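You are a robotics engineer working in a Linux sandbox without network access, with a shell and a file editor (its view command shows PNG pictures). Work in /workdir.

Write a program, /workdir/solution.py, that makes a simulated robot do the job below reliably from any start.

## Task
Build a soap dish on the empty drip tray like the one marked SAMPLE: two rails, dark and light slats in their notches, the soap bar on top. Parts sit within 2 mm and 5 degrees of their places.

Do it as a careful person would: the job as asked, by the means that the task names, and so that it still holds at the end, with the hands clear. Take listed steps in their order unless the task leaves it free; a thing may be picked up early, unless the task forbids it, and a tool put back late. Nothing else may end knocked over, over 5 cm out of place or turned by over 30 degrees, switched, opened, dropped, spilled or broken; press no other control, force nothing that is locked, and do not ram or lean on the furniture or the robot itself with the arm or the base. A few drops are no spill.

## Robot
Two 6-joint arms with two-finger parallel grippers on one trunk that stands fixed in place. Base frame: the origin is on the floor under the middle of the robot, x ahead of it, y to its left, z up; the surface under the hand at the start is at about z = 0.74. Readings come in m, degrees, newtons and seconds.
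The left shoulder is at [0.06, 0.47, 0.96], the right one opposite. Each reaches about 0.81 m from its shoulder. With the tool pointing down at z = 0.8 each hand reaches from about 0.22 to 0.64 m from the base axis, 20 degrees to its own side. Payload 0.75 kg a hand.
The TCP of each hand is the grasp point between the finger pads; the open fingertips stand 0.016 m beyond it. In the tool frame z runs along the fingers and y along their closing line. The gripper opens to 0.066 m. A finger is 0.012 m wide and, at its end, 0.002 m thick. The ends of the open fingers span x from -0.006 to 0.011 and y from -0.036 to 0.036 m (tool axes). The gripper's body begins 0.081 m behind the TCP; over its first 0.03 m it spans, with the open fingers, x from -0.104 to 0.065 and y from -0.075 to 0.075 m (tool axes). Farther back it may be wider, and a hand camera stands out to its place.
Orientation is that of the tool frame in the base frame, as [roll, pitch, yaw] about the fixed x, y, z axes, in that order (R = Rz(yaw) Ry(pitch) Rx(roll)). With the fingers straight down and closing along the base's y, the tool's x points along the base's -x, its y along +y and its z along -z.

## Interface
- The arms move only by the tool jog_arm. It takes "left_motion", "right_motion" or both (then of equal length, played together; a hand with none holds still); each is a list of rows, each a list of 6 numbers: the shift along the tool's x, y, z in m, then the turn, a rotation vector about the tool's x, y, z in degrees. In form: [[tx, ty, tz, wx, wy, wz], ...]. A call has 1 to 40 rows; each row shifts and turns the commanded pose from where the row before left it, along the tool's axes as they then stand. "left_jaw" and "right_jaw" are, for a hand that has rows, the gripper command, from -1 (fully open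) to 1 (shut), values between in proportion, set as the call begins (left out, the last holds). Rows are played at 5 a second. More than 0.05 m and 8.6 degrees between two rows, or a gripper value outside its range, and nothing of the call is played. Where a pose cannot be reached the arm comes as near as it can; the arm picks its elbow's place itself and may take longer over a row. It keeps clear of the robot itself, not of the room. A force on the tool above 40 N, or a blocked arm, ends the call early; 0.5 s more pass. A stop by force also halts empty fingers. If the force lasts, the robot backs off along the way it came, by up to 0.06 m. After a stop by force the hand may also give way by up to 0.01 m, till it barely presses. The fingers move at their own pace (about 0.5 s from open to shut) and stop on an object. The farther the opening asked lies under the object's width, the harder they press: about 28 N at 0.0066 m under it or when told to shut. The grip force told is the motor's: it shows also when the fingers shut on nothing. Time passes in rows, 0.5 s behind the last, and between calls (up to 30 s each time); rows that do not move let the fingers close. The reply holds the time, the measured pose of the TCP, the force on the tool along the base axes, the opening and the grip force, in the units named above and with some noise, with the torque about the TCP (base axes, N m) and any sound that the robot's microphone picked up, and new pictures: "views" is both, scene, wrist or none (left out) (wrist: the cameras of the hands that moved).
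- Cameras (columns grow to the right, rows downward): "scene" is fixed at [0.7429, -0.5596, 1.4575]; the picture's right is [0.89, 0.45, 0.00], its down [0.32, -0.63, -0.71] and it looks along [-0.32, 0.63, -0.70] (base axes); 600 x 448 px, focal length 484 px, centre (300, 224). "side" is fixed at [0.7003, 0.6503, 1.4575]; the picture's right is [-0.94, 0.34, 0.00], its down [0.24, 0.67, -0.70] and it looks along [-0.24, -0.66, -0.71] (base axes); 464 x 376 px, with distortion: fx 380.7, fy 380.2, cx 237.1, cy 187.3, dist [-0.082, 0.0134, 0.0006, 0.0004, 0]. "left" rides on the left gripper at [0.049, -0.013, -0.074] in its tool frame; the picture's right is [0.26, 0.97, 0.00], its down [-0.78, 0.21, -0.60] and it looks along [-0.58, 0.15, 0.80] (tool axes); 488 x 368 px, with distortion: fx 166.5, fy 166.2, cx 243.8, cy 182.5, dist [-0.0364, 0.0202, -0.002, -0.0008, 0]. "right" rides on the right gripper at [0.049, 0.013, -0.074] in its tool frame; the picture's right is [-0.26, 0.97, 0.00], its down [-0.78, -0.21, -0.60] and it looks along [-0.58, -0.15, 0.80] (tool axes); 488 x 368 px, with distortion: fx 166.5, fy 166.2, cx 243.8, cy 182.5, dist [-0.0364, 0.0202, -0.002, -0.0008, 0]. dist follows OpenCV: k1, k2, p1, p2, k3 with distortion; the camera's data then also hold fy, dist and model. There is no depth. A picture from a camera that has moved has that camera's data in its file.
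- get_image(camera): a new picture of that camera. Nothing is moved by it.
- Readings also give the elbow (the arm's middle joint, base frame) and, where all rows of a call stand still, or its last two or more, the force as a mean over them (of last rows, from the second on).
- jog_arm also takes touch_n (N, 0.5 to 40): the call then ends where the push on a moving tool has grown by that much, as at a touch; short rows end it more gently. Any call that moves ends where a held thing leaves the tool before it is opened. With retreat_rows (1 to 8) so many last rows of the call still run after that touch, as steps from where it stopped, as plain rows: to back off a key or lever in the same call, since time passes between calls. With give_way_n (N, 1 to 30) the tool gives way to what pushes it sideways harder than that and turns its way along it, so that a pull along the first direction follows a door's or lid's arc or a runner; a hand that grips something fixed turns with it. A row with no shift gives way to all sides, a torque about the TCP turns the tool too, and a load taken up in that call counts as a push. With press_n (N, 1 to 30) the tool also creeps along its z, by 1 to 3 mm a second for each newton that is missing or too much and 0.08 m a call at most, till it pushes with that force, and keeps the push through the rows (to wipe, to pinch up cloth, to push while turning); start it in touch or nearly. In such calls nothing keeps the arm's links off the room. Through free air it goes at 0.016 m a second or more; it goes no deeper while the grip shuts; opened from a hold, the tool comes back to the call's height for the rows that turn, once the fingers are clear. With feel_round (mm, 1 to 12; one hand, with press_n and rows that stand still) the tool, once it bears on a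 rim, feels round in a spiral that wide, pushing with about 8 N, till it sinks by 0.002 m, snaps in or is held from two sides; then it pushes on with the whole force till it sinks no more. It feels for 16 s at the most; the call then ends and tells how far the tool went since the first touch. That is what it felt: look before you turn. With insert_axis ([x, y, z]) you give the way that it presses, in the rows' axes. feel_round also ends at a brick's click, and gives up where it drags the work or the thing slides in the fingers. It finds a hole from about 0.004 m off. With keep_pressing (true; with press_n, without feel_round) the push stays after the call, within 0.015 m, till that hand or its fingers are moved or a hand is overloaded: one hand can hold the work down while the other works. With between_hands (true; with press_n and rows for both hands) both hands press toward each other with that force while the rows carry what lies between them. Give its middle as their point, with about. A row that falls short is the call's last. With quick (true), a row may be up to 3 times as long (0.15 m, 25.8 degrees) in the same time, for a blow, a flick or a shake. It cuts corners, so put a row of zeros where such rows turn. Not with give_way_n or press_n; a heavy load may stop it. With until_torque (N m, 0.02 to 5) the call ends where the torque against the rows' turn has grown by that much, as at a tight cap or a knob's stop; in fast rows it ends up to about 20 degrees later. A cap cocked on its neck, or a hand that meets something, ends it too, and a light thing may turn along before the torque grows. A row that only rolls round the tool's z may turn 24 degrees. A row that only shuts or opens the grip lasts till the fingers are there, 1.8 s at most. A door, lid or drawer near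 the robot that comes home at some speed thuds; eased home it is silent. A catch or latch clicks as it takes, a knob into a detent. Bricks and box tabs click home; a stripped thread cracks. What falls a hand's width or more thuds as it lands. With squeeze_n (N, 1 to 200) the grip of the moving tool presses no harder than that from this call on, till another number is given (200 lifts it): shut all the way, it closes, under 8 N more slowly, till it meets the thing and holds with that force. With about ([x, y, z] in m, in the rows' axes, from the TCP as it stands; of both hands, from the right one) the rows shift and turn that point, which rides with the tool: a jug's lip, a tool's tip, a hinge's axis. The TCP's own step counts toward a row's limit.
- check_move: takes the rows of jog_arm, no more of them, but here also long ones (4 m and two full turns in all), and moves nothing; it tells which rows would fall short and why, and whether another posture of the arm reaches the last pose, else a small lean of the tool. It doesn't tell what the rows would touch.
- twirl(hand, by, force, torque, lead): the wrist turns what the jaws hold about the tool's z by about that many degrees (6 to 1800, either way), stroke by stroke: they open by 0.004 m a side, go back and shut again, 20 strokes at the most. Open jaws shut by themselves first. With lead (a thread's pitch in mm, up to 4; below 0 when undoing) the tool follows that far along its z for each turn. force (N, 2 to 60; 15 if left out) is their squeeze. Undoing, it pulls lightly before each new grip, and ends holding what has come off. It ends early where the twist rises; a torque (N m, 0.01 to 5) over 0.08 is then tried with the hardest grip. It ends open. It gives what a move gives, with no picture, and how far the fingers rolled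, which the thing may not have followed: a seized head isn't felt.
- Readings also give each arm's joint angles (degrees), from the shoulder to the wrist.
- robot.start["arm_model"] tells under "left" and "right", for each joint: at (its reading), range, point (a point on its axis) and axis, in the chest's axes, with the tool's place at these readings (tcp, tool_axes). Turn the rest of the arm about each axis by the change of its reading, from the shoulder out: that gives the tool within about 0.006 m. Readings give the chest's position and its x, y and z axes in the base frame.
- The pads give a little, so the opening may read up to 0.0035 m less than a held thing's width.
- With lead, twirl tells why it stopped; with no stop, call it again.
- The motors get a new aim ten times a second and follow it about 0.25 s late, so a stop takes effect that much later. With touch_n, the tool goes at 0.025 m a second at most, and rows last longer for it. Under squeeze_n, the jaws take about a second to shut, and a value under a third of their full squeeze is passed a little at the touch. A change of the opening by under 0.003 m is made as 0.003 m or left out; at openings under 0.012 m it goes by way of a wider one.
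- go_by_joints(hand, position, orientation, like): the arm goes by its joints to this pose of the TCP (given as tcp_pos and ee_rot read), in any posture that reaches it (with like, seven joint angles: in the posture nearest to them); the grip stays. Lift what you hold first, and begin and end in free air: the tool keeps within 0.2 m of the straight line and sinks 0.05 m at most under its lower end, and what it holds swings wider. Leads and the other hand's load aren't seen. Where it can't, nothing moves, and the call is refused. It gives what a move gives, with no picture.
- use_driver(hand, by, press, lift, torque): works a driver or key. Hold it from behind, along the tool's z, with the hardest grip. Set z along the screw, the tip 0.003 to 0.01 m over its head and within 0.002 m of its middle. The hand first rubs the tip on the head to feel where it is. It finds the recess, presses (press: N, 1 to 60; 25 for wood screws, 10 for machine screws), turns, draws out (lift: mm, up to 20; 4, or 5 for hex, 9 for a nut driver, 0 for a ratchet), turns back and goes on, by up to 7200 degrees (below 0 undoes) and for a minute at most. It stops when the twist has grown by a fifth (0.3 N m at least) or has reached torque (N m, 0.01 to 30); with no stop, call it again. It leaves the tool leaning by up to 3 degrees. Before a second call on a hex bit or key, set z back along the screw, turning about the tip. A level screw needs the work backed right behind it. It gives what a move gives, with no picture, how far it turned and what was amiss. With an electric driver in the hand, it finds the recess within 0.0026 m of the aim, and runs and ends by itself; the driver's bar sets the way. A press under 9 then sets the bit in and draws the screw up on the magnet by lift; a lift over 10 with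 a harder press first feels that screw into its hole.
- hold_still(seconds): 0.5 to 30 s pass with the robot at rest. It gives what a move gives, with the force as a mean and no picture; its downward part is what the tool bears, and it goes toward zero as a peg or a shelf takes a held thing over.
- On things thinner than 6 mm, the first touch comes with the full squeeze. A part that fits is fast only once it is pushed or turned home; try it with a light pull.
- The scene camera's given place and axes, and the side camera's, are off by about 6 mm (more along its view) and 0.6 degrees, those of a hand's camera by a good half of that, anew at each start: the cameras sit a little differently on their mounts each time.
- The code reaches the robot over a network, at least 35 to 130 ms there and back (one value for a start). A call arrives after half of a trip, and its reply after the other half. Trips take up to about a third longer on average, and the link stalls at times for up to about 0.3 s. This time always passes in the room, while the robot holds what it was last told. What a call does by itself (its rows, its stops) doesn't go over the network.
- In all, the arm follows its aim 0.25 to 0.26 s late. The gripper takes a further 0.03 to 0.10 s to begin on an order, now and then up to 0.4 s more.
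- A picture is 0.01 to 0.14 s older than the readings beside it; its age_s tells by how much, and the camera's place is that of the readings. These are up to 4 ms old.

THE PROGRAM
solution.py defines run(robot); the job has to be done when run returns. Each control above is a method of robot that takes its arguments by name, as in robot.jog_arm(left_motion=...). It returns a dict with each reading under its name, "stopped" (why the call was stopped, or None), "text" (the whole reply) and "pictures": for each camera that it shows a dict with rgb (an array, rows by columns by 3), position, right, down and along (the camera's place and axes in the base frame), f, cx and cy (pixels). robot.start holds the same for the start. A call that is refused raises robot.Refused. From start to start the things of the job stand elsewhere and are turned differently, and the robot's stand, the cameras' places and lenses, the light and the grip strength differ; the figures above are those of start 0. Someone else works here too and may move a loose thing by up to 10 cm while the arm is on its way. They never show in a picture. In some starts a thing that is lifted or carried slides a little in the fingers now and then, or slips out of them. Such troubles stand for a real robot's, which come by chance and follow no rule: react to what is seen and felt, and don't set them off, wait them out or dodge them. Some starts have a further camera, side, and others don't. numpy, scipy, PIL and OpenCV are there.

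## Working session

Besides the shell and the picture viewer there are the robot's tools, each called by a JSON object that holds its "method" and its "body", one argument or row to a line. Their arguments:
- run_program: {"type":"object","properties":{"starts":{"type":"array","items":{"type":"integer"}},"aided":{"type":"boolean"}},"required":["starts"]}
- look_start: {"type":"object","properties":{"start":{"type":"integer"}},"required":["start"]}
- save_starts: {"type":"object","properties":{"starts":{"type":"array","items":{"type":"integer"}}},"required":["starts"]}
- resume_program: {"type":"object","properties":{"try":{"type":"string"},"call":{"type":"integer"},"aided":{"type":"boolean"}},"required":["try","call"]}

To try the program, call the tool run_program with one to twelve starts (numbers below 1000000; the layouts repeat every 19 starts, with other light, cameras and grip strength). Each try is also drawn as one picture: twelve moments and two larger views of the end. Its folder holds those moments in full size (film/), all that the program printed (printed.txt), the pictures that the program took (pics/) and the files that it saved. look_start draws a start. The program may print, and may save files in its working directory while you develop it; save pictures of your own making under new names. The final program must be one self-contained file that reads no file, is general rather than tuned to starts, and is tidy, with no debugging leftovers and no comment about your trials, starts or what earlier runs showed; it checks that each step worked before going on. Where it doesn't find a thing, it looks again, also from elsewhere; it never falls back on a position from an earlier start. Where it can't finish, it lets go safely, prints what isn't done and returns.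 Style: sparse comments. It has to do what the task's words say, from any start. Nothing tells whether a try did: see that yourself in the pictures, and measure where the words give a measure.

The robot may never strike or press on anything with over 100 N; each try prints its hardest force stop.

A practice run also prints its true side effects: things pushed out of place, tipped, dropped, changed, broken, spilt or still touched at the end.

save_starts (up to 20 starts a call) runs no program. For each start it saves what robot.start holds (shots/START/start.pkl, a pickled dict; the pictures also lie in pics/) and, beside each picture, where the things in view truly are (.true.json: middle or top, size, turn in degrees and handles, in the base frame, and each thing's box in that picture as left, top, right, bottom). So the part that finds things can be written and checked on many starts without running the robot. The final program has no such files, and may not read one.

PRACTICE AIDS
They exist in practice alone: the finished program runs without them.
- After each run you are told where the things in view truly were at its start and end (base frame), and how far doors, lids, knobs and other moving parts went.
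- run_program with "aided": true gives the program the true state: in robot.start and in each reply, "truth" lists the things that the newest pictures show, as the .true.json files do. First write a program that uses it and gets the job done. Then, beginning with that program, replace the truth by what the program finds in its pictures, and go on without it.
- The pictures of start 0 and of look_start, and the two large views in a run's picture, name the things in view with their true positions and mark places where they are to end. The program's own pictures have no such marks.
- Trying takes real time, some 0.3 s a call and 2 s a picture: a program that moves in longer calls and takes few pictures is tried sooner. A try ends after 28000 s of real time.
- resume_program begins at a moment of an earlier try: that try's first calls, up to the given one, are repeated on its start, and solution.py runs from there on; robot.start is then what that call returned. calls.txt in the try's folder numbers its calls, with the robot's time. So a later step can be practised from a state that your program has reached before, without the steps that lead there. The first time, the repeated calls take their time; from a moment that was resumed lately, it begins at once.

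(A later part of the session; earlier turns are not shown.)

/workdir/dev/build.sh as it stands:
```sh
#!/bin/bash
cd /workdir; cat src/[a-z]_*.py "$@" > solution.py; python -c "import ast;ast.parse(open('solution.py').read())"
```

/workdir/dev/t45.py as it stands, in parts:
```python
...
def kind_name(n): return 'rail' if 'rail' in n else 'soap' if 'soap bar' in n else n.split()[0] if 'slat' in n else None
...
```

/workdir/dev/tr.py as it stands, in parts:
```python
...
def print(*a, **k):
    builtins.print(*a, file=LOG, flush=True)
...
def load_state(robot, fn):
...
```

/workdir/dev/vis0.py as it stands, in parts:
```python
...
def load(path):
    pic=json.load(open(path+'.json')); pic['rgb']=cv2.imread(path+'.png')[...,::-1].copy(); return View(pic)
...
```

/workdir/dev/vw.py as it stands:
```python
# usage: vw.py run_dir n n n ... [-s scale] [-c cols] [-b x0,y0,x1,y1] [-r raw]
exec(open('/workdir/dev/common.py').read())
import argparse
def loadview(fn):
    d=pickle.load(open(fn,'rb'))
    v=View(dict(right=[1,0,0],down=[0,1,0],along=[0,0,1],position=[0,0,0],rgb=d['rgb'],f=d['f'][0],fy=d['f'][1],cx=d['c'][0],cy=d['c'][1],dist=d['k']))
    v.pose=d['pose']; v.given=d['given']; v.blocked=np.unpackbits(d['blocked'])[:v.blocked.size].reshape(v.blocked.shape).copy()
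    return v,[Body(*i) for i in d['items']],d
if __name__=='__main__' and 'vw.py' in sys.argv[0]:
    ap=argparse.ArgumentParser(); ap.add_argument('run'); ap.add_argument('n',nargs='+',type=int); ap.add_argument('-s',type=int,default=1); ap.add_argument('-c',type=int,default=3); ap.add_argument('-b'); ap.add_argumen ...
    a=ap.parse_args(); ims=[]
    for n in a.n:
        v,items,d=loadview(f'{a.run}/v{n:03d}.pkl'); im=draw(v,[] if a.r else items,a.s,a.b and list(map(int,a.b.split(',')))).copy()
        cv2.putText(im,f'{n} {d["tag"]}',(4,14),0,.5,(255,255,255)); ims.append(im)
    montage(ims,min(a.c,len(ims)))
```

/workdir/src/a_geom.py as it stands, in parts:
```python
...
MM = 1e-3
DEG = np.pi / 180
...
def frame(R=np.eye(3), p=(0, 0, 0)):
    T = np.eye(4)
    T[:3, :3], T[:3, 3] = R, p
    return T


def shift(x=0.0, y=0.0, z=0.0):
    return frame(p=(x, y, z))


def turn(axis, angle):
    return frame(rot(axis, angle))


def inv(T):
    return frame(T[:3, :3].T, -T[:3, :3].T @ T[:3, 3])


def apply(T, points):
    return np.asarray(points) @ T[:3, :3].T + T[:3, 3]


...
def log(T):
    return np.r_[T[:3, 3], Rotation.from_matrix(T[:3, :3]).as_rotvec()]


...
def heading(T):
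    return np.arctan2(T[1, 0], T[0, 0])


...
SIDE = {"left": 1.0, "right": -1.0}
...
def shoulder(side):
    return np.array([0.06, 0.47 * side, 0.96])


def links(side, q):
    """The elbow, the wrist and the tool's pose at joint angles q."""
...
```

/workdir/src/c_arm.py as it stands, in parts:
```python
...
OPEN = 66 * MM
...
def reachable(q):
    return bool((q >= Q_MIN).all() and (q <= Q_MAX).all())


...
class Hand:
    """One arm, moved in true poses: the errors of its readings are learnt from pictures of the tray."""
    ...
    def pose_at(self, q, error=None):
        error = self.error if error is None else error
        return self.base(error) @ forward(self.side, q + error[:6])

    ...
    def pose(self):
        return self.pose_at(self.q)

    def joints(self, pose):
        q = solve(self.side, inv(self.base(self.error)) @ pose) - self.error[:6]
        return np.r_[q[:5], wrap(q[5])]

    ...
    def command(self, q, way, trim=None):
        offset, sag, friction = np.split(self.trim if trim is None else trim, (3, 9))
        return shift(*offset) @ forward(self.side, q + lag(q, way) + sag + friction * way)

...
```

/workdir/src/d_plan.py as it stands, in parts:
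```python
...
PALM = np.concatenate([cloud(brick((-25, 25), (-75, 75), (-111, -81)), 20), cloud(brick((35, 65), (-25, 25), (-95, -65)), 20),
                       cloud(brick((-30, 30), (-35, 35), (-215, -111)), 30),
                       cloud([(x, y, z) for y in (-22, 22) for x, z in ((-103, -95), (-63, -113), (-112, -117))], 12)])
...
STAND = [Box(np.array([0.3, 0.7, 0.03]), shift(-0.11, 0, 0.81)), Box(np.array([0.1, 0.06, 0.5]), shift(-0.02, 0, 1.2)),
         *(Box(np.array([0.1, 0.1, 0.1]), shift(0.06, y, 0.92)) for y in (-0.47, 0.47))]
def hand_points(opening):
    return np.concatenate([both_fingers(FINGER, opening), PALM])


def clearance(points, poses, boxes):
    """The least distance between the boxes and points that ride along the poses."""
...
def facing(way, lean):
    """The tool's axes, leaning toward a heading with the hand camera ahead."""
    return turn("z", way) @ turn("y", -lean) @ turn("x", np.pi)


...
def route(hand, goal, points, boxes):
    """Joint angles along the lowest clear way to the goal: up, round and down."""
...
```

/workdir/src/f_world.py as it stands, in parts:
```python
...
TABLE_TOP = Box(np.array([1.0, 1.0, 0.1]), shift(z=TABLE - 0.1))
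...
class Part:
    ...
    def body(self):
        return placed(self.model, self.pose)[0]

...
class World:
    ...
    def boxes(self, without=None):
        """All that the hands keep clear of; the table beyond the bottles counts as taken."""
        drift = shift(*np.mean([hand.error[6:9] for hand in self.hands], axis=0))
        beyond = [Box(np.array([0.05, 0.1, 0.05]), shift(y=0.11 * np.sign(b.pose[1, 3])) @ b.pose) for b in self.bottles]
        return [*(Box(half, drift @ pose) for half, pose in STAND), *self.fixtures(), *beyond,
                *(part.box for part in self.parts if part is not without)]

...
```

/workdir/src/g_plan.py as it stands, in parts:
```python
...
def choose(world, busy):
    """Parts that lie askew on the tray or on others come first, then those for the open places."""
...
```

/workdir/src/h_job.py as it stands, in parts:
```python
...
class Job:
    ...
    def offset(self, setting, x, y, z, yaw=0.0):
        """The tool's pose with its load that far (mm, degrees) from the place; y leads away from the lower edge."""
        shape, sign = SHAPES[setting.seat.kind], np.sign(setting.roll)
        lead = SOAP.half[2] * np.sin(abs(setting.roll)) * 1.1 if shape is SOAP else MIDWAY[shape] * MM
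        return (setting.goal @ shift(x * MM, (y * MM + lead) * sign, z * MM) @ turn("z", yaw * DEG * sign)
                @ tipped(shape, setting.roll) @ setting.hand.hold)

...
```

```bash
cd /workdir; sed -n '134,150p' runs/031_start61/log.txt | cut -c1-190; python dev/vw.py runs/031_start61 91 92 94 96 97 98 100 101 103 -r -c 3
```

```text
MOVE 234 t580 dark [-246   77] r c0.0 a2 l38 p0 SEAT [  0 -52] r10.0
  held dark agree 0.76 change [-0.4 -0.1  0.1 -0.  -0.  -0.1] tip [ 2.8 -0.2 45.1] lean 38.0 v084 TRUE [-245.   77.    1.] 120.0 tilt 0 d [-1.2 -1.1  0.1] 0.1
  held dark agree 0.79 change [ 0.2  0.  -0.  -0.   0.  -0. ] tip [ 1.8 -1.9 18.1] lean 38.0 v085 TRUE [-245.   77.    1.] 120.0 tilt 0 d [-1.3 -1.1  0. ] 0.1
  down miss [ 1.  -0.4 -0.1] F [ 0.6 -0.1  2.7] gap 26.4
  shut miss [ 0.6 -0.5 -1.1] F [-2.5 -4.1  4.6] gap 9.9
  held dark agree 0.88 change [ 0.  -0.1  0.  -0.1  0.   0. ] tip [ 1.2 -0.1  0.8] lean 37.9 v086 TRUE [-246.   76.   26.] 120.0 tilt 0 d [-0.6 -1.  -0.2] 0.3
  tray right agree 0.95 inn [-0.4  0.1  0.5  0.3 -0.2  0. ] err [-0.5 -0.2  0.1  2.9 -0.5  2.5] [-11.5   1.8  -0.3] -0.44 v087
  held dark agree 0.86 change [-0.3  0.4 -0.6 -0.2 -0.3  0.1] tip [ 1.5 -0.2  1. ] lean 37.5 v088 TRUE [  0. -46.  57.] -1.0 tilt 10 d [-0.1 -0.6 -0.4] 0.7
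  tray right agree 0.87 inn [-0.2  0.3  0.8  0.3 -0.1  0.1] err [-0.5 -0.1  0.1  2.8 -0.5  2.5] [-11.6   2.1  -0.6] -0.44 v089
  held dark agree 0.87 change [-0.   0.2 -0.7 -0.2 -0.4 -0.1] tip [ 1.4 -0.3  1.3] lean 37.4 v090 TRUE [  0. -49.  36.] 0.0 tilt 9 d [ 0.4  0.5 -0.4] -0.3
  step [1.4 2.8 7.5] F [-6.6 -7.9  4. ] 
  step [-0.5 -0.9  3. ] F [ -9.3 -10.2   2.5] 
  step [ 1.7 -0.2 -0.5] F [-15.  -11.9   4.9] 
  step [ 1.6  0.1 -0.8] F [-1.9 -0.5  6.2] 
  tray right agree 0.91 inn [-0.6 -0.2 -1.9  0.1  0.  -0.1] err [-0.5 -0.2  0.1  3.  -0.4  2.3] [-11.8   2.3  -0.2] -0.45 v091
  tray right agree 0.87 inn [ 0.3 -0.3  0.2  0.5 -0.2  0.1] err [-0.5 -0.2  0.   2.8 -0.4  2.4] [-12.8   2.6  -0.8] -0.46 v092
  seat dark agree 0.88 [ 0.  -0.2 -0.1  0.3  0.1 -0.2] v093 TRUE [  1. -52.  19.] 0.0 tilt 0 d [-1.  -0.2 -0.1] -0.2
```

View /workdir/dev/z.png

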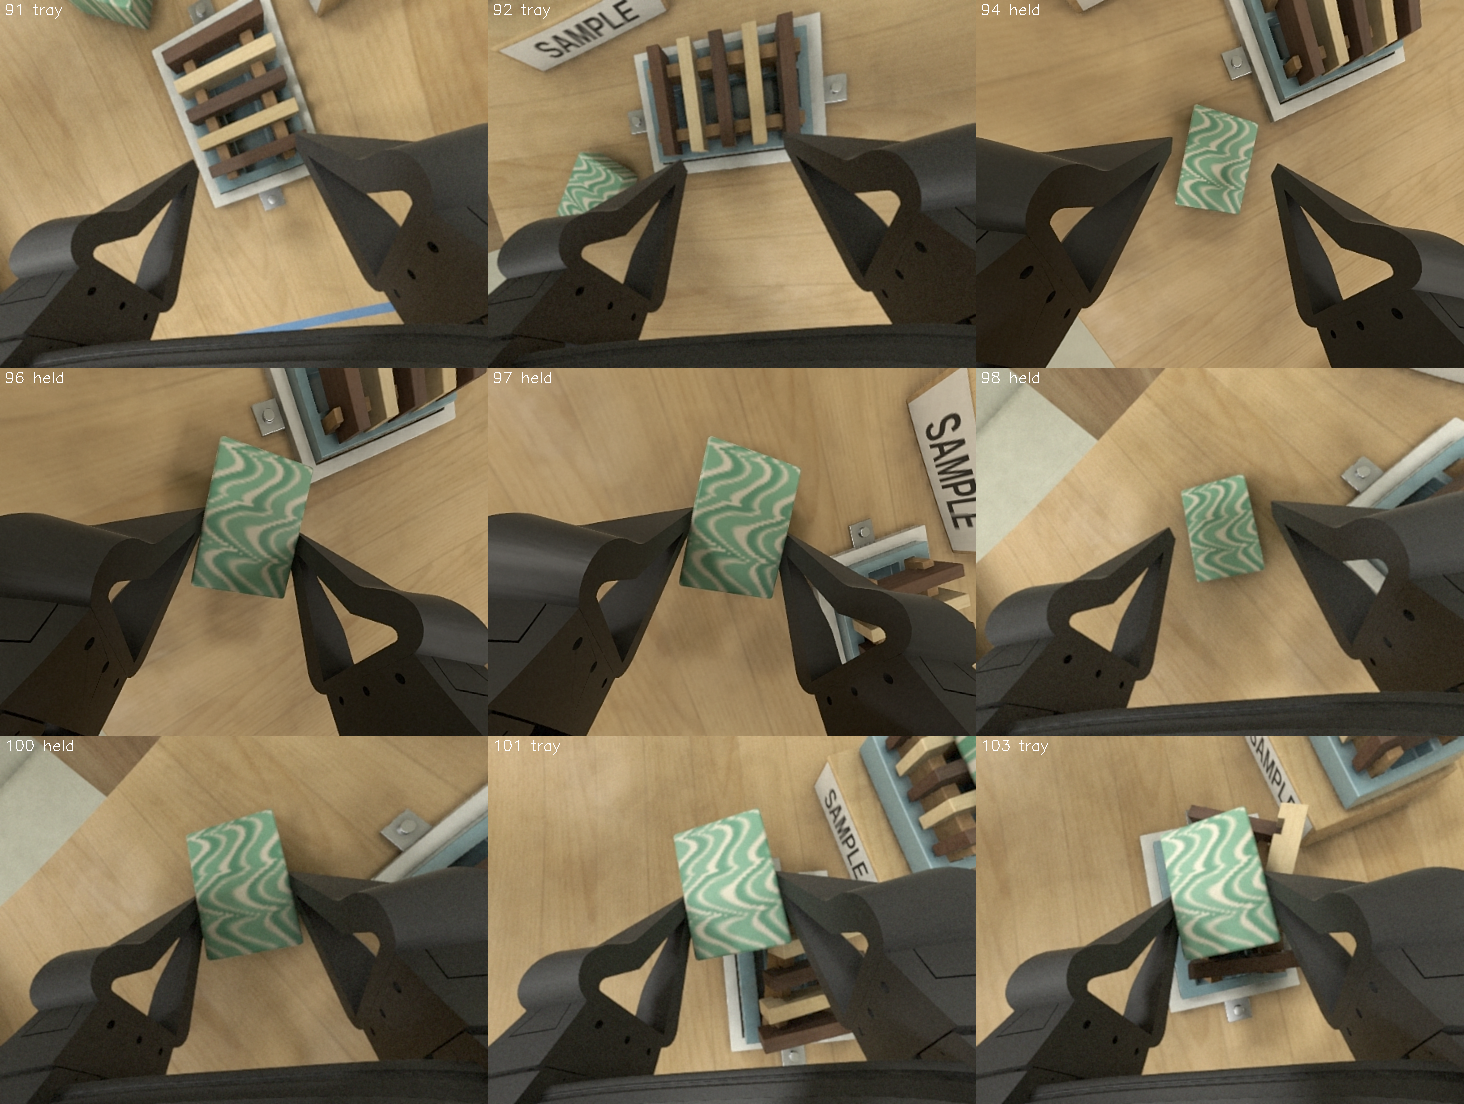

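```bash
cd /workdir; python - <<'EOF'
__name__ = 'x'; exec(open('/workdir/dev/t45.py').read())
for n in (96,97,98,99,100):
    d = pickle.load(open('/workdir/runs/031_start61/v%03d.pkl'%n, 'rb'))
    print(n, d['call'], [(t['name'][:7], ((np.array(t['centre'])-[.588,-.02,.748])*1000).round().tolist()) for t in d['truth'] if kind_name(t['name'])])
    for h in d['hands']: print('   ', h[0], np.degrees(h[1]).round(), (h[2][:3,3]-d['tray'][:3,3])/MM, h[2][:3,2])
EOF
sed -n '268,282p' runs/031_start61/calls.txt; ls runs/031_start61 | grep -v "^v\|^state" ; ls runs/031_start61/state* | tr '\n' ' '; ls runs/031_start61/film
```

```text
96 270 [('notched', [-26.0, 1.0, 10.0]), ('notched', [28.0, 1.0, 10.0]), ('dark sl', [2.0, -51.0, 19.0]), ('light s', [2.0, 27.0, 19.0]), ('dark sl', [1.0, 53.0, 19.0]), ('light s', [2.0, -25.0, 19.0]), ('dark sl', [2.0, 1.0, 19.0]), ('spearmi', [-70.0, 157.0, 30.0])]
    left [ 35.  38.  97.  22.  14. 155.] [-82.2  163.85  39.64] [ 0.4  -0.39 -0.83]
    right [ 17. -18. 124.  -3.  74.  13.] [-288.13 -386.65  232.59] [ 0.  0. -1.]
97 273 [('notched', [-26.0, 1.0, 10.0]), ('notched', [28.0, 1.0, 10.0]), ('dark sl', [2.0, -51.0, 19.0]), ('light s', [2.0, 27.0, 19.0]), ('dark sl', [1.0, 53.0, 19.0]), ('light s', [2.0, -25.0, 19.0]), ('dark sl', [2.0, 1.0, 19.0]), ('spearmi', [-118.0, 140.0, 31.0])]
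    left [ 53.  60.  50. -33.  84. -62.] [-126.14  128.99   41.05] [ 0.28  0.46 -0.84]
    right [ 17. -18. 124.  -3.  74.  13.] [-288.13 -386.65  232.59] [ 0.  0. -1.]
98 281 [('notched', [-26.0, 1.0, 10.0]), ('notched', [28.0, 1.0, 10.0]), ('dark sl', [2.0, -51.0, 19.0]), ('light s', [2.0, 27.0, 19.0]), ('dark sl', [1.0, 53.0, 19.0]), ('light s', [2.0, -25.0, 19.0]), ('dark sl', [2.0, 1.0, 19.0]), ('spearmi', [-117.0, 140.0, 4.0])]
    left [ 18. -18. 124.  -3.  73.  17.] [-287.6   414.14  232.21] [ 0.01  0.   -1.  ]
    right [ 55.  62.  48.   6.  30. 165.] [-123.64  123.86   52.44] [ 0.33  0.58 -0.75]
99 283 [('notched', [-26.0, 1.0, 10.0]), ('notched', [28.0, 1.0, 10.0]), ('dark sl', [2.0, -51.0, 19.0]), ('light s', [2.0, 27.0, 19.0]), ('dark sl', [1.0, 53.0, 19.0]), ('light s', [2.0, -25.0, 19.0]), ('dark sl', [2.0, 1.0, 19.0]), ('spearmi', [-117.0, 140.0, 4.0])]
    left [ 18. -18. 124.  -3.  73.  17.] [-287.6   414.14  232.21] [ 0.01  0.   -1.  ]
    right [ 55.  65.  47.   6.  28. 165.] [-125.93  126.11   27.79] [ 0.33  0.58 -0.75]
100 287 [('notched', [-26.0, 1.0, 10.0]), ('notched', [28.0, 1.0, 10.0]), ('dark sl', [2.0, -51.0, 19.0]), ('light s', [2.0, 27.0, 19.0]), ('dark sl', [1.0, 53.0, 19.0]), ('light s', [2.0, -25.0, 19.0]), ('dark sl', [2.0, 1.0, 19.0]), ('spearmi', [-116.0, 139.0, 26.0])]
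    left [ 18. -18. 124.  -3.  73.  17.] [-287.6   414.14  232.21] [ 0.01  0.   -1.  ]
    right [ 55.  64.  46.   5.  29. 166.] [-125.28  126.05   35.03] [ 0.33  0.57 -0.75]
268 669.4 s jog_arm
269 671.2 s jog_arm
270 671.9 s jog_arm
271 680.9 s jog_arm
272 681.9 s jog_arm
273 682.7 s jog_arm
274 684.3 s jog_arm
275 685.9 s jog_arm
276 686.9 s jog_arm
277 688.3 s jog_arm
278 690.2 s jog_arm
279 695.6 s jog_arm
280 700.8 s jog_arm
281 701.6 s jog_arm
282 703.5 s jog_arm
calls.txt
film
film.png
lags.npy
log.txt
pics
printed.txt
solution.py
stray122.pkl
stray123.pkl
stray127.pkl
stray128.pkl
runs/031_start61/state036.pkl runs/031_start61/state064.pkl runs/031_start61/state092.pkl runs/031_start61/state117.pkl runs/031_start61/state144.pkl runs/031_start61/state159.pkl runs/031_start61/state189.pkl runs/031_start61/state218.pkl runs/031_start61/state234.pkl runs/031_start61/state261.pkl runs/031_start61/state278.pkl runs/031_start61/state338.pkl runs/031_start61/state378.pkl runs/031_start61/state380.pkl runs/031_start61/state382.pkl runs/031_start61/state384.pkl runs/031_start61/state386.pkl runs/031_start61/state388.pkl runs/031_start61/state390.pkl runs/031_start61/state392.pkl 00_0s.png
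01_32s.png
02_85s.png
03_114s.png
04_170s.png
05_220s.png
06_319s.png
07_400s.png
08_563s.png
09_701s.png
10_932s.png
11_1022s.png
```

```bash
cd /workdir; sed -n '286,291p' runs/031_start61/calls.txt; cat > dev/t49.py <<'EOF'
__name__ = 'x'; exec(open('/workdir/dev/t45.py').read()); exec(open('/workdir/dev/tr.py').read())
job = load_state(None, '/workdir/runs/031_start61/state278.pkl'); w = job.world
move = choose(w, job.busy); hand = move.hand; print(move.cost, hand.name, move.setting.roll / DEG, heading(move.setting.goal) / DEG, heading(move.start) / DEG)
for n in (100, 101, 103):
    d = pickle.load(open('/workdir/runs/031_start61/v%03d.pkl' % n, 'rb')); h = d['hands'][1]
    print(n, d['call'], np.degrees(h[1]), (h[2][:3, 3] - d['tray'][:3, 3]) / MM, h[2][:3, 2])
    if n == 100: hand.q, hand.hold, hand.error, hand.gap, hand.load = h[1], h[5], h[6], h[4], move.part
goal = job.offset(move.setting, 0, 0, 22); print('goal', (goal - w.tray)[:3, 3] / MM, np.degrees(hand.joints(goal)))
points = np.concatenate([hand_points(hand.gap), apply(inv(hand.hold), hand.load.skeleton)]); boxes = [TABLE_TOP, *w.boxes(hand.load)]
path = route(hand, goal, points, boxes)
for q in path: T = hand.pose_at(q); print(np.degrees(q), (T - w.tray)[:3, 3] / MM, round(clearance(points, [T], boxes) / MM))
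EOF
python dev/t49.py
```

```text
286 709.5 s jog_arm
287 710.3 s jog_arm
288 713.4 s jog_arm
289 714.1 s jog_arm
290 718.2 s jog_arm
291 719.4 s jog_arm
0.5094395102393193 right -10.6 89.85299872352478 59.99999999999999
100 287 [ 55.   64.2  46.2   5.   29.1 166.1] [-125.3  126.1   35. ] [ 0.3  0.6 -0.8]
101 289 [38.1 63.7 39.6 37.7 52.1 96.5] [-50.3  37.3  79.7] [ 0.1  0.7 -0.7]
103 293 [32.8 65.5 38.2 35.2 51.2 98.2] [ -1.7 -13.3  63.4] [ 0.1  0.7 -0.7]
goal [ -1.5 -13.3  75.8] [32.5 64.5 38.4 36.4 52.1 97.5]
[ 55.   62.2  46.5   4.6  30.8 166.5] [-125.3  126.1   54. ] 40
[ 51.8  62.5  45.5  11.5  32.4 154.1] [-103.6  110.8   56.8] 42
[ 48.5  62.8  44.4  17.6  34.7 142.6] [-83.   93.9  59.7] 26
[ 45.3  63.1  43.3  22.8  37.5 131.9] [-63.8  75.4  62.8] 16
[ 42.1  63.4  42.1  27.2  40.7 122.2] [-45.9  55.3  65.9] 17
[ 38.9  63.7  40.9  30.9  44.2 113.3] [-29.5  33.8  69.1] 18
[ 35.7  64.1  39.7  33.9  48.  105.1] [-14.6  10.9  72.4] 19
[32.5 64.5 38.4 36.4 52.1 97.5] [ -1.5 -13.3  75.8] 22
[32.5 64.5 38.4 36.4 52.1 97.5] [ -1.5 -13.3  75.8] 22
```

```bash
cd /workdir; sed -n '370,396p' runs/031_start61/calls.txt | tr '\n' ';'; echo; tail -45 runs/031_start61/log.txt | grep -av "^short\|^TROUBLE" | cut -c1-220;  python - <<'EOF'
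__name__ = 'x'; exec(open('/workdir/dev/t45.py').read()); exec(open('/workdir/dev/tr.py').read())
for n in (338,378,380,382,392):
    job = load_state(None, '/workdir/runs/031_start61/state%d.pkl'%n); JOB.clear(); h=job.hands[1]
    print(n, job.upset, np.degrees(h.q), h.pose[:3,3]/MM, h.pose[:3,2], h.pose[:3,0], h.adrift)
EOF
cat runs/031_start*/log.txt | grep -a "^  tray" | awk '{print $4}' | sort -n | awk '{a[NR]=$1} END {print NR, a[1], a[5], a[10], a[15], a[20], a[25], a[30], a[40], a[int(NR/10)], a[int(NR/2)]}'; for r in runs/031_start*; do grep -a "^  tray" $r/log.txt | awk -v r=$r '$4<0.7 {printf "%s ", $4} END {print r}'; done
```

```text
370 978.1 s jog_arm;371 984.6 s jog_arm;372 985.4 s jog_arm;373 993.0 s jog_arm;374 993.7 s jog_arm;375 1003.4 s jog_arm;376 1011.2 s jog_arm;377 1012.0 s jog_arm;378 1013.3 s jog_arm;379 1014.2 s jog_arm;380 1015.2 s jog_arm;381 1016.2 s jog_arm;382 1017.1 s jog_arm;383 1018.1 s jog_arm;384 1019.0 s jog_arm;385 1020.0 s jog_arm;386 1020.9 s jog_arm;387 1021.9 s jog_arm;
GAVE UP Traceback (most recent call last):
  File "solution.py", line 2016, in run
    job.build()
    ~~~~~~~~~^^
  File "solution.py", line 1849, in build
    if self.step():
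       ~~~~~~~~~^^
  File "solution.py", line 1837, in step
    self.search()
    ~~~~~~~~~~~^^
  File "solution.py", line 1545, in search
    for _ in self.lookouts():
             ~~~~~~~~~~~~~^^
  File "solution.py", line 1537, in lookouts
    yield from self.rummage(hands[0], np.r_[near[:2, 3], TABLE + 10 * MM])
  File "solution.py", line 1522, in rummage
    for view in self.looks(hand, [(spot, bearing * DEG, 0, 0.14, 33 * DEG) for bearing in (5, -45, 45)]):
                ~~~~~~~~~~^^^^^^^^^^^^^^^^^^^^^^^^^^^^^^^^^^^^^^^^^^^^^^^^^^^^^^^^^^^^^^^^^^^^^^^^^^^^^^
  File "solution.py", line 1472, in looks
    self.travel(hand, viewpoint(self.world, hand, *shot), OPEN)
    ~~~~~~~~~~~^^^^^^^^^^^^^^^^^^^^^^^^^^^^^^^^^^^^^^^^^^^^^^^^
  File "solution.py", line 1462, in travel
    hand.follow(route(hand, goal, points, [floor, *self.world.boxes(hand.load)]), opening, rest=2)
    ~~~~~~~~~~~^^^^^^^^^^^^^^^^^^^^^^^^^^^^^^^^^^^^^^^^^^^^^^^^^^^^^^^^^^^^^^^^^^^^^^^^^^^^^^^^^^^
  File "solution.py", line 629, in follow
    self.play(aims, opening, rest)
    ~~~~~~~~~^^^^^^^^^^^^^^^^^^^^^
  File "solution.py", line 619, in play
    raise Trouble(f"the {self.name} arm was {reply['stopped'] or 'at the end of its reach'}")
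<run_path>.Trouble: the right arm was at the end of its reach

338 False [  53.9   55.9   65.9  -51.5   41.8 -105.1] [499.8 -34.3 769.1] [ 0.6  0.  -0.8] [0.8 0.1 0.6] False
378 False [ 81.2   3.9 139.  -72.5  24.  -85.3] [ 181.3 -136.4  853.7] [ 0.4  0.4 -0.8] [0.6 0.6 0.6] True
380 False [ 81.2   4.  138.9 -72.5  24.2 -85.2] [ 181.3 -136.3  853.5] [ 0.4  0.4 -0.8] [0.6 0.6 0.6] True
382 False [ 81.2   4.  139.  -72.7  24.1 -85.1] [ 181.2 -136.5  853.3] [ 0.4  0.4 -0.8] [0.6 0.6 0.6] True
392 False [ 81.2   4.  139.  -72.3  24.  -85.5] [ 180.9 -136.9  852.7] [ 0.4  0.4 -0.8] [0.6 0.6 0.6] True
428 0.28 0.40 0.48 0.58 0.78 0.79 0.80 0.82 0.82 0.90
runs/031_start32
runs/031_start33
runs/031_start36
runs/031_start57
runs/031_start58
runs/031_start59
runs/031_start60
0.28 0.58 0.53 0.51 0.49 0.48 0.53 0.33 0.47 0.42 0.31 0.40 0.42 0.33 0.43 runs/031_start61
runs/031_start62
runs/031_start63
```

```bash
cd /workdir; cat > dev/x10.py <<'EOF'


def run(robot):
    rng = np.random.default_rng(1); out = []
    hands = [Hand(robot, n) for n in SIDE]
    while len(out) < 260:
        h = hands[len(out) % 2]
        p = np.array([rng.uniform(0.12, 0.38), rng.uniform(-0.15, 0.42) * h.side, rng.uniform(0.745, 0.93)])
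        way = np.arctan2(*(p - shoulder(h.side))[1::-1]) + rng.uniform(-1.4, 1.4)
        T = shift(*p) @ facing(way, rng.uniform(0, 45) * DEG) @ turn('z', rng.uniform(-0.5, 0.5))
        q = h.joints(T); c = clearance(hand_points(OPEN), [T], STAND)
        if not reachable(q) or not 0.002 < c < 0.075: continue
        mid = shift(0.36, p[1], 0.96) @ frame(T[:3, :3])
        rows = [(log(inv(a) @ b) / [1, 1, 1, DEG, DEG, DEG]).tolist() for a, b in ((h.read, mid), (mid, T))]
        try: text = robot.check_move(**{h.name + '_motion': rows})['text']
        except robot.Refused as e: text = 'REFUSED ' + str(e)
        out.append((h.name, T, q, c, text))
    pickle.dump(out, open('body.pkl', 'wb'))
EOF
dev/build.sh dev/tr.py dev/x10.py
```

```text
(no output)
```

{"method": "run_program", "body": {
  "starts": [0],
  "aided": true
}}

```text
start 0: the program ran to its end; ended at 31 s after 260 calls; force stops 0; side effects: none; picture: runs/032_start0/film.png
truly, at the start (base frame, m): notched rail middle [0.331, 0.098, 0.75], turned -72.0 degrees; notched rail middle [0.608, -0.191, 0.75], turned -53.0 degrees; dark slat middle [0.439, -0.175, 0.749], turned -52.0 degrees; light slat middle [0.7, 0.274, 0.749], turned -101.0 degrees; dark slat middle [0.425, 0.038, 0.749], turned -49.0 degrees; light slat middle [0.687, 0.174, 0.749], turned 15.0 degrees; dark slat middle [0.526, 0.232, 0.749], turned -30.0 degrees; spearmint soap bar middle [0.388, 0.244, 0.752], turned 6.0 degrees; rosemary scent bottle middle [0.448, -0.305, 0.788], turned -87.0 degrees; spearmint scent bottle middle [0.538, -0.285, 0.788], turned -86.0 degrees; drip tray middle [0.588, 0.03, 0.748], turned -90.0 degrees; eucalyptus scent bottle middle [0.633, -0.315, 0.788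], turned -96.0 degrees
truly, at the end (base frame, m): notched rail middle [0.331, 0.098, 0.75], turned -72.0 degrees; notched rail middle [0.608, -0.191, 0.75], turned -53.0 degrees; dark slat middle [0.439, -0.175, 0.749], turned -52.0 degrees; light slat middle [0.7, 0.274, 0.749], turned -101.0 degrees; dark slat middle [0.425, 0.038, 0.749], turned -49.0 degrees; light slat middle [0.687, 0.174, 0.749], turned 15.0 degrees; dark slat middle [0.526, 0.232, 0.749], turned -30.0 degrees; spearmint soap bar middle [0.388, 0.244, 0.752], turned 6.0 degrees; rosemary scent bottle middle [0.448, -0.305, 0.788], turned -87.0 degrees; spearmint scent bottle middle [0.538, -0.285, 0.788], turned -86.0 degrees; drip tray middle [0.588, 0.03, 0.748], turned -90.0 degrees; eucalyptus scent bottle middle [0.633, -0.315, 0.788], turned -96.0 degrees
```

```bash
cd /workdir; python - <<'EOF'
__name__ = 'x'; exec(open('/workdir/dev/t45.py').read())
import re
D = pickle.load(open('runs/032_start0/body.pkl','rb'))
print(Counter(re.sub(r'[\d.]+','#',t)[:150] for *_,t in D).most_common(8))
for n,T,q,c,t in sorted(D,key=lambda d:d[3]):
    if 'short' in t and 'no row' not in t.lower():
        print(n[0], (T[:3,3]/MM).round(), np.degrees(q).round(), 'c %.0f'%(c/MM), [round(clearance(hand_points(OPEN),[T],[b])/MM) for b in STAND], re.findall(r'row \d: [^;]*; short by [\d.]+',t))
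EOF
```

```text
[('every row is in reach', 154), ('right hand would fall short: row #, # (row #: joint # at its end (# is at the shoulder); short by # m and # degrees; another posture of the arm reache', 42), ('left hand would fall short: row #, # (row #: joint # at its end (# is at the shoulder); short by # m and # degrees; another posture of the arm reaches', 27), ('left hand would fall short: row #, # (row #: the arm would meet the other arm; short by # m and # degrees; another posture of the arm reaches the last', 17), ('right hand would fall short: row #, # (row #: the arm is stretched; short by # m and # degrees; another posture of the arm reaches the last pose)', 6), ('right hand would fall short: row # (row #: the arm is stretched; short by # m and # degrees; another posture of the arm reaches the last pose)', 5), ('left hand would fall short: row # (row #: the arm would meet the other arm; short by # m and # degrees; another posture of the arm reaches the last po', 3), ('left hand would fall short: row # (row #: joint # at its end (# is at the shoulder); short by # m and # degrees; another posture of the arm reaches th', 2)]
l [308.  19. 832.] [ 71.  30. 102. -55.  34. -74.] c 3 [3, 68, 344, 262] ['row 1: joint 6 at its end (1 is at the shoulder); short by 0.059']
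r [ 316. -112.  848.] [ 66.  17. 126. -88.  27. -67.] c 3 [3, 118, 152, 439] ['row 1: joint 6 at its end (1 is at the shoulder); short by 0.016']
l [269. -79. 815.] [  72.   41.   80.  -17.   33. -146.] c 4 [4, 74, 253, 317] ['row 1: the arm would meet the other arm; short by 0.059']
l [198. 117. 861.] [  71.   11.  117.   -7.   44. -148.] c 4 [4, 47, 424, 147] ['row 1: joint 6 at its end (1 is at the shoulder); short by 0.009']
r [ 123. -276.  886.] [ 97. -22. 152. -34.  51. -69.] c 4 [29, 150, 4, 579] ['row 1: joint 6 at its end (1 is at the shoulder); short by 0.04']
r [218.  -6. 871.] [  75.   25.   94.  -13.   48. -123.] c 5 [23, 5, 270, 314] ['row 1: joint 6 at its end (1 is at the shoulder); short by 0.024']
l [270. 222. 821.] [  61.    7.  138.  -46.   26. -117.] c 5 [5, 151, 526, 55] ['row 1: joint 6 at its end (1 is at the shoulder); short by 0.014']
l [185. 235. 863.] [  67.   -9.  143.  -13.   36. -142.] c 6 [6, 127, 541, 34] ['row 1: joint 6 at its end (1 is at the shoulder); short by 0.002']
l [ 277. -130.  824.] [ 70.  44.  79.   6.  14. 167.] c 6 [6, 97, 231, 346] ['row 1: the arm would meet the other arm; short by 0.081']
l [179. 290. 875.] [  62.  -16.  146.   -8.   48. -132.] c 7 [18, 171, 580, 7] ['row 1: joint 6 at its end (1 is at the shoulder); short by 0.021']
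l [ 167. -122.  861.] [ 75.  43.  66.  18.  52. 150.] c 8 [8, 27, 214, 342] ['row 1: the arm would meet the other arm; short by 0.113']
r [ 143. -141.  866.] [ 93.   5. 132. -47.  43. -65.] c 9 [9, 26, 131, 448] ['row 1: joint 6 at its end (1 is at the shoulder); short by 0.021']
l [220. 242. 847.] [  63.   -2.  139.  -18.   37. -129.] c 9 [9, 141, 536, 58] ['row 1: joint 6 at its end (1 is at the shoulder); short by 0.018']
r [ 260. -203.  845.] [ 70.   4. 146. -88.  29. -45.] c 10 [10, 126, 73, 519] ['row 1: joint 6 at its end (1 is at the shoulder); short by 0.027']
r [152.  39. 904.] [ 77.  35.  69.   7.  75. 101.] c 11 [47, 11, 325, 257] ['row 1: the arm is stretched; short by 0.035']
l [281.  -7. 819.] [ 76.  42.  78. -34.  60. -85.] c 11 [11, 46, 285, 312] ['row 1: the arm would meet the other arm; short by 0.057']
l [353. -92. 802.] [  71.   63.   41.  -31.   66. -128.] c 12 [12, 120, 238, 388] ['row 1: joint 6 at its end (1 is at the shoulder); short by 0.08']
l [238.  19. 848.] [  71.   27.   95.   -7.   46. -168.] c 14 [14, 64, 340, 225] ['row 2: joint 6 at its end (1 is at the shoulder); short by 0.146']
l [ 242. -100.  848.] [ 65.  39.  81.  40.  35. 117.] c 14 [14, 96, 263, 321] ['row 1: the arm would meet the other arm; short by 0.037']
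l [322.  28. 814.] [  65.   32.   98.  -31.   32. -129.] c 14 [14, 111, 357, 242] ['row 1: joint 6 at its end (1 is at the shoulder); short by 0.034']
r [148.  57. 874.] [ 71.  33.  83.  31.  54. 107.] c 14 [17, 14, 303, 270] ['row 1: the arm is stretched; short by 0.017']
l [193.  -5. 872.] [ 74.  29.  85.   2.  60. 161.] c 15 [15, 37, 308, 251] ['row 1: the arm would meet the other arm; short by 0.028']
l [248. -19. 829.] [ 64.  37.  81.  16.  55. 105.] c 15 [15, 105, 311, 304] ['row 2: the arm would meet the other arm; short by 0.172']
l [241. -96. 815.] [60. 51. 66. 48. 57. 71.] c 15 [15, 120, 251, 357] ['row 1: the arm is stretched; short by 0.051']
l [225. 306. 838.] [  55.   -9.  150.  -23.   33. -113.] c 16 [16, 193, 599, 21] ['row 1: joint 6 at its end (1 is at the shoulder); short by 0.033']
l [ 258. -102.  852.] [ 68.  37.  85.  26.  21. 122.] c 16 [16, 90, 264, 312] ['row 1: the arm would meet the other arm; short by 0.052']
l [295. -58. 854.] [  79.   49.   62.  -44.   70. -101.] c 17 [17, 51, 238, 359] ['row 1: joint 6 at its end (1 is at the shoulder); short by 0.094']
r [183. -18. 922.] [  77.   18.   94.   -6.   57. -140.] c 17 [66, 17, 245, 327] ['row 1: joint 6 at its end (1 is at the shoulder); short by 0.014']
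l [ 142. -123.  923.] [ 76.  47.  45.  18.  78. 125.] c 17 [65, 17, 198, 372] ['row 1: the arm is stretched; short by 0.125']
l [121. 142. 879.] [  95.   -1.  136.  -48.   36. -108.] c 18 [18, 38, 468, 91] ['row 2: joint 6 at its end (1 is at the shoulder); short by 0.255']
r [245. 109. 833.] [ 77.  64.  29. -14.  84. -79.] c 18 [18, 77, 403, 193] ['row 1: the arm is stretched; short by 0.121']
r [236. -77. 891.] [  79.   20.  102.  -33.   61. -101.] c 19 [51, 19, 222, 362] ['row 1: joint 6 at its end (1 is at the shoulder); short by 0.023']
r [ 243. -178.  812.] [  60.   14.  124.   -6.   38. -125.] c 20 [20, 124, 127, 480] ['row 1: joint 6 at its end (1 is at the shoulder); short by 0.027']
r [260.  88. 842.] [  77.   48.   60.  -24.   62. -133.] c 20 [20, 43, 357, 222] ['row 1: joint 6 at its end (1 is at the shoulder); short by 0.039']
l [273. -19. 820.] [  70.   33.   94.  -19.   31. -125.] c 20 [20, 57, 307, 282] ['row 1: joint 6 at its end (1 is at the shoulder); short by 0.044']
l [226.  15. 866.] [  78.   22.  104.  -33.   36. -120.] c 21 [21, 21, 330, 240] ['row 1: joint 6 at its end (1 is at the shoulder); short by 0.031']
r [141. 114. 914.] [76. 46. 49. 19. 77. 97.] c 21 [55, 21, 382, 194] ['row 1: the arm is stretched; short by 0.119']
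l [339. 149. 818.] [ 56.  19. 121. -43.  24. -88.] c 22 [22, 137, 472, 165] ['row 1: joint 6 at its end (1 is at the shoulder); short by 0.033']
r [288. -39. 855.] [  69.   20.  115.  -64.   20. -114.] c 22 [22, 85, 196, 375] ['row 1: joint 6 at its end (1 is at the shoulder); short by 0.008']
l [245. -85. 869.] [63. 39. 74. 34. 50. 84.] c 24 [24, 111, 266, 335] ['row 2: the arm would meet the other arm; short by 0.148']
l [ 284. -139.  814.] [  73.   65.   31.  -10.   69. -144.] c 24 [24, 80, 191, 402] ['row 1: the arm would meet the other arm; short by 0.124']
l [274.   1. 926.] [ 78.  20. 101. -54.  42. -99.] c 25 [82, 25, 322, 263] ['row 1: joint 6 at its end (1 is at the shoulder); short by 0.051']
r [ 221. -138.  874.] [  65.    8.  118.   -3.   47. -141.] c 25 [25, 82, 150, 440] ['row 1: joint 6 at its end (1 is at the shoulder); short by 0.013']
r [245. -37. 855.] [  67.   22.  102.   -1.   41. -166.] c 25 [25, 77, 206, 359] ['row 1: joint 6 at its end (1 is at the shoulder); short by 0.003']
r [244. -19. 852.] [  69.   30.   87.   -2.   58. -156.] c 25 [25, 70, 248, 327] ['row 1: joint 6 at its end (1 is at the shoulder); short by 0.011']
r [ 325. -225.  841.] [ 59.  12. 129. -53.  40. -96.] c 26 [26, 154, 102, 517] ['row 1: joint 6 at its end (1 is at the shoulder); short by 0.045']
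l [341.   1. 801.] [ 66.  45.  74. -24.  56. -72.] c 26 [26, 118, 300, 320] ['row 1: the arm would meet the other arm; short by 0.037']
l [289. -65. 784.] [ 67.  53.  58.  -0.  61. 156.] c 26 [26, 128, 268, 326] ['row 1: the arm would meet the other arm; short by 0.086']
l [342. 354. 848.] [ 38.  -1. 145. -58.  29. -95.] c 27 [39, 266, 646, 27] ['row 1: joint 6 at its end (1 is at the shoulder); short by 0.055']
l [377. 178. 821.] [ 55.  20. 124. -79.  27. -77.] c 28 [28, 176, 501, 142] ['row 1: joint 6 at its end (1 is at the shoulder); short by 0.032']
r [ 189. -191.  888.] [  72.   -4.  131.  -15.   45. -138.] c 29 [29, 87, 83, 493] ['row 1: joint 6 at its end (1 is at the shoulder); short by 0.01']
r [ 365. -112.  768.] [  55.   34.  102.  -25.   33. -108.] c 31 [31, 147, 232, 438] ['row 1: joint 6 at its end (1 is at the shoulder); short by 0.023']
r [313.  -6. 843.] [  66.   28.   99.  -27.   26. -110.] c 32 [32, 85, 257, 347] ['row 1: joint 6 at its end (1 is at the shoulder); short by 0.025']
r [ 212. -241.  921.] [  70.  -20.  142.  -28.   42. -103.] c 33 [71, 140, 33, 549] ['row 1: joint 6 at its end (1 is at the shoulder); short by 0.031']
l [ 258. -115.  857.] [ 69.  62.  27.   6.  84. 113.] c 34 [34, 113, 216, 404] ['row 1: the arm would meet the other arm; short by 0.12']
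l [301. -77. 815.] [ 64.  42.  79.  15.  30. 156.] c 35 [35, 133, 287, 312] ['row 1: the arm would meet the other arm; short by 0.048']
r [330.  40. 824.] [  65.   39.   81.  -14.   36. -143.] c 35 [35, 120, 304, 306] ['row 1: joint 6 at its end (1 is at the shoulder); short by 0.026']
r [167.  86. 899.] [68. 45. 58. 34. 77. 63.] c 36 [36, 59, 357, 229] ['row 1: the arm is stretched; short by 0.097']
r [ 191. -179.  894.] [  71.   -3.  129.  -12.   46. -111.] c 36 [36, 80, 102, 480] ['row 1: joint 6 at its end (1 is at the shoulder); short by 0.026']
l [353. 155. 840.] [ 52.  14. 126. -59.  12. -89.] c 38 [38, 177, 496, 135] ['row 1: joint 6 at its end (1 is at the shoulder); short by 0.022']
l [349.  19. 805.] [ 64.  45.  72. -20.  61. -85.] c 39 [39, 127, 325, 318] ['row 1: the arm would meet the other arm; short by 0.029']
l [267. -49. 886.] [ 76.  42.  62. -23.  72. -98.] c 39 [81, 39, 249, 347] ['row 1: joint 6 at its end (1 is at the shoulder); short by 0.092']
l [366. 126. 755.] [  49.   33.  108.   -6.   22. -144.] c 40 [40, 182, 471, 188] ['row 1: joint 6 at its end (1 is at the shoulder); short by 0.025']
l [281. -27. 840.] [  68.   41.   70.   -6.   63. -162.] c 41 [41, 101, 290, 294] ['row 1: the arm would meet the other arm; short by 0.054']
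r [264. -38. 835.] [  69.   28.   96.  -15.   47. -115.] c 41 [41, 45, 254, 349] ['row 1: joint 6 at its end (1 is at the shoulder); short by 0.024']
l [365. 402. 806.] [  22.    8.  142.  -51.   20. -118.] c 41 [41, 333, 700, 57] ['row 1: joint 6 at its end (1 is at the shoulder); short by 0.043']
r [264. -72. 867.] [  70.   19.  106.  -24.   44. -141.] c 42 [42, 75, 190, 384] ['row 1: joint 6 at its end (1 is at the shoulder); short by 0.01']
r [ 240. -242.  905.] [  61.  -19.  148.  -34.   26. -111.] c 43 [70, 163, 43, 558] ['row 1: joint 6 at its end (1 is at the shoulder); short by 0.018']
r [342.  -7. 831.] [  61.   30.  100.  -23.   17. -154.] c 45 [45, 147, 247, 359] ['row 1: joint 6 at its end (1 is at the shoulder); short by 0.008']
r [ 351. -268.  820.] [  35.    9.  135.   -4.   15. -152.] c 49 [49, 255, 69, 599] ['row 1: joint 6 at its end (1 is at the shoulder); short by 0.029']
l [281.  19. 901.] [ 73.  30.  81. -26.  68. -86.] c 49 [95, 49, 312, 291] ['row 1: the arm would meet the other arm; short by 0.01']
r [170. 104. 903.] [67. 41. 67. 42. 64. 93.] c 49 [49, 49, 356, 229] ['row 1: the arm is stretched; short by 0.104']
l [297. 101. 822.] [  61.   23.  108.  -13.   39. -134.] c 49 [49, 114, 415, 194] ['row 1: joint 6 at its end (1 is at the shoulder); short by 0.028']
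r [331. -54. 830.] [  63.   32.   90.  -20.   50. -110.] c 50 [50, 107, 266, 369] ['row 1: joint 6 at its end (1 is at the shoulder); short by 0.025']
r [300.  48. 818.] [ 69.  53.  52. -12.  74. -98.] c 50 [50, 85, 363, 261] ['row 1: the arm is stretched; short by 0.052']
r [ 183. -162.  907.] [  70.    1.  119.   -3.   58. -110.] c 50 [50, 75, 131, 458] ['row 1: joint 6 at its end (1 is at the shoulder); short by 0.028']
l [167. 188. 907.] [  70.   -4.  126.   -1.   56. -145.] c 50 [50, 81, 485, 95] ['row 1: joint 6 at its end (1 is at the shoulder); short by 0.009']
r [ 190. -142.  908.] [  73.   -7.  134.  -18.   27. -123.] c 51 [51, 68, 114, 462] ['row 1: joint 6 at its end (1 is at the shoulder); short by 0.005']
l [156. -63. 916.] [67. 39. 66. 37. 77. 69.] c 51 [57, 51, 249, 336] ['row 1: the arm is stretched; short by 0.078']
r [270.  57. 879.] [ 61.  44.  60.  21.  71. 123.] c 51 [51, 129, 330, 291] ['row 1: the arm is stretched; short by 0.041']
r [ 361. -201.  794.] [  46.   23.  116.  -17.   33. -137.] c 52 [52, 210, 138, 523] ['row 1: joint 6 at its end (1 is at the shoulder); short by 0.028']
r [265.  29. 860.] [  71.   36.   76.  -12.   58. -130.] c 52 [52, 52, 318, 283] ['row 1: joint 6 at its end (1 is at the shoulder); short by 0.033']
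l [334. -52. 886.] [  72.   36.   80.  -44.   44. -101.] c 52 [52, 92, 287, 327] ['row 1: joint 6 at its end (1 is at the shoulder); short by 0.074']
r [ 376. -194.  859.] [ 49.  11. 128. -62.  19. -96.] c 55 [55, 207, 124, 528] ['row 1: joint 6 at its end (1 is at the shoulder); short by 0.026']
l [318. -60. 782.] [ 58.  48.  75.  28.  40. 102.] c 57 [57, 165, 319, 332] ['row 1: the arm would meet the other arm; short by 0.037']
r [291. 100. 842.] [ 63.  51.  53.  17.  62. 141.] c 57 [57, 146, 349, 259] ['row 1: the arm is stretched; short by 0.067']
l [268. 135. 861.] [  61.   16.  109.   -7.   52. -135.] c 60 [60, 112, 436, 176] ['row 1: joint 6 at its end (1 is at the shoulder); short by 0.026']
l [ 337. -121.  898.] [  75.   54.   43.  -39.   65. -118.] c 60 [60, 97, 212, 411] ['row 1: joint 6 at its end (1 is at the shoulder); short by 0.099']
r [199. 130. 920.] [ 73.  52.  36.  12.  80. 156.] c 60 [67, 60, 362, 199] ['row 1: the arm is stretched; short by 0.126']
r [341.  88. 816.] [  64.   56.   47.   -3.   63. -147.] c 60 [60, 139, 369, 269] ['row 1: joint 6 at its end (1 is at the shoulder); short by 0.041']
r [ 334. -180.  852.] [  56.   14.  118.  -30.   39. -115.] c 61 [61, 161, 148, 491] ['row 1: joint 6 at its end (1 is at the shoulder); short by 0.031']
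r [265. -62. 870.] [  66.   16.  111.  -10.   31. -133.] c 62 [62, 81, 206, 385] ['row 1: joint 6 at its end (1 is at the shoulder); short by 0.012']
r [ 155. -202.  919.] [ 94.  -5. 131. -39.  64. -70.] c 62 [62, 64, 94, 491] ['row 1: joint 6 at its end (1 is at the shoulder); short by 0.043']
r [ 237. -123.  928.] [  66.    7.  107.   -6.   61. -118.] c 65 [85, 65, 172, 426] ['row 1: joint 6 at its end (1 is at the shoulder); short by 0.021']
l [341. -67. 839.] [  67.   61.   34.  -16.   81. -101.] c 66 [66, 119, 261, 389] ['row 1: the arm would meet the other arm; short by 0.114']
l [274. -32. 893.] [63. 42. 59. 10. 78. 91.] c 68 [68, 135, 300, 333] ['row 1: the arm would meet the other arm; short by 0.06']
r [288.  -9. 877.] [  68.   31.   82.  -13.   58. -122.] c 70 [86, 70, 291, 325] ['row 1: joint 6 at its end (1 is at the shoulder); short by 0.03']
l [ 283. -130.  896.] [ 76.  59.  27. -20.  79. -97.] c 70 [88, 70, 190, 417] ['row 1: the arm would meet the other arm; short by 0.121']
r [328.  35. 885.] [  66.   28.   95.  -33.   21. -155.] c 71 [71, 119, 277, 321] ['row 1: joint 6 at its end (1 is at the shoulder); short by 0.006']
r [324. 119. 787.] [ 59.  67.  35.  26.  66. 113.] c 72 [72, 185, 405, 272] ['row 1: the arm is stretched; short by 0.096']
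r [270.  15. 885.] [  67.   39.   64.   -0.   77. -134.] c 73 [73, 77, 325, 295] ['row 1: joint 6 at its end (1 is at the shoulder); short by 0.032']
l [333. -15. 893.] [  66.   27.   92.  -32.   32. -123.] c 73 [73, 109, 331, 277] ['row 1: joint 6 at its end (1 is at the shoulder); short by 0.045']
r [303. 131. 919.] [  77.   51.   44.  -36.   65. -114.] c 73 [88, 73, 408, 199] ['row 1: joint 6 at its end (1 is at the shoulder); short by 0.071']
r [ 366. -169.  897.] [ 60.  13. 115. -52.  46. -91.] c 73 [73, 142, 178, 475] ['row 1: joint 6 at its end (1 is at the shoulder); short by 0.037']
r [ 371. -249.  876.] [  48.    6.  128.  -47.   35. -105.] c 74 [74, 211, 102, 558] ['row 1: joint 6 at its end (1 is at the shoulder); short by 0.051']
l [352. 148. 856.] [  54.   15.  115.  -25.   32. -148.] c 74 [74, 177, 475, 146] ['row 1: joint 6 at its end (1 is at the shoulder); short by 0.015']
```

```bash
cd /workdir; python - <<'EOF'
__name__ = 'x'; exec(open('/workdir/dev/t45.py').read()); exec(open('/workdir/dev/tr.py').read())
D = pickle.load(open('runs/032_start0/body.pkl','rb'))
print(sum('body' in t for *_,t in D))
ok=np.array([[clearance(hand_points(OPEN),[T],[b])/MM for b in STAND] for n,T,q,c,t in D if t.startswith('every')])
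print(np.sort(ok,axis=0)[:8].T.round())
print(np.sort([np.degrees(q[0]) for n,T,q,c,t in D if t.startswith('every')])[-8:], np.sort([np.degrees(q[2]) for n,T,q,c,t in D if t.startswith('every')])[-8:])
job = load_state(None, '/workdir/runs/031_start61/state378.pkl'); h=job.hands[1]
print([round(clearance(hand_points(OPEN),[T],[b])/MM) for T in (h.pose,h.read,h.command(h.q,1),h.command(h.q,-1)) for b in STAND[:3]], h.error[6:9]/MM, [x.error[6:9]/MM for x in job.hands])
P=apply(h.read,hand_points(OPEN)); print(P[P[:,2].argsort()[:2]]/MM, apply(h.read,PALM)[apply(h.read,PALM)[:,2].argsort()[:3]]/MM, links(h.side,h.q)[1]/MM)
EOF
```

```text
0
[[ 2.  3.  3.  4.  5.  5.  6.  7.]
 [ 5. 19. 29. 33. 41. 42. 42. 42.]
 [ 4. 10. 13. 15. 18. 21. 23. 25.]
 [ 2.  4.  5.  7.  8.  8. 13. 16.]]
[76.4 78.1 78.6 78.9 87.5 92.4 96.2 96.9] [149.2 149.7 150.1 152.4 153.4 154.2 154.6 159.2]
[0, 47, 108, 0, 51, 102, 0, 59, 89, 0, 55, 97] [-12.7   2.6  -0.8] [array([-13.6,   5.9,   0.9]), array([-12.7,   2.6,  -0.8])]
[[ 170.8 -105.9  837.9]
 [ 172.8 -107.5  838.2]] [[  81.8 -224.7  869.1]
 [  90.1 -231.9  870.3]
 [  98.4 -239.   871.5]] [ 100.  -212.3 1016. ]
```

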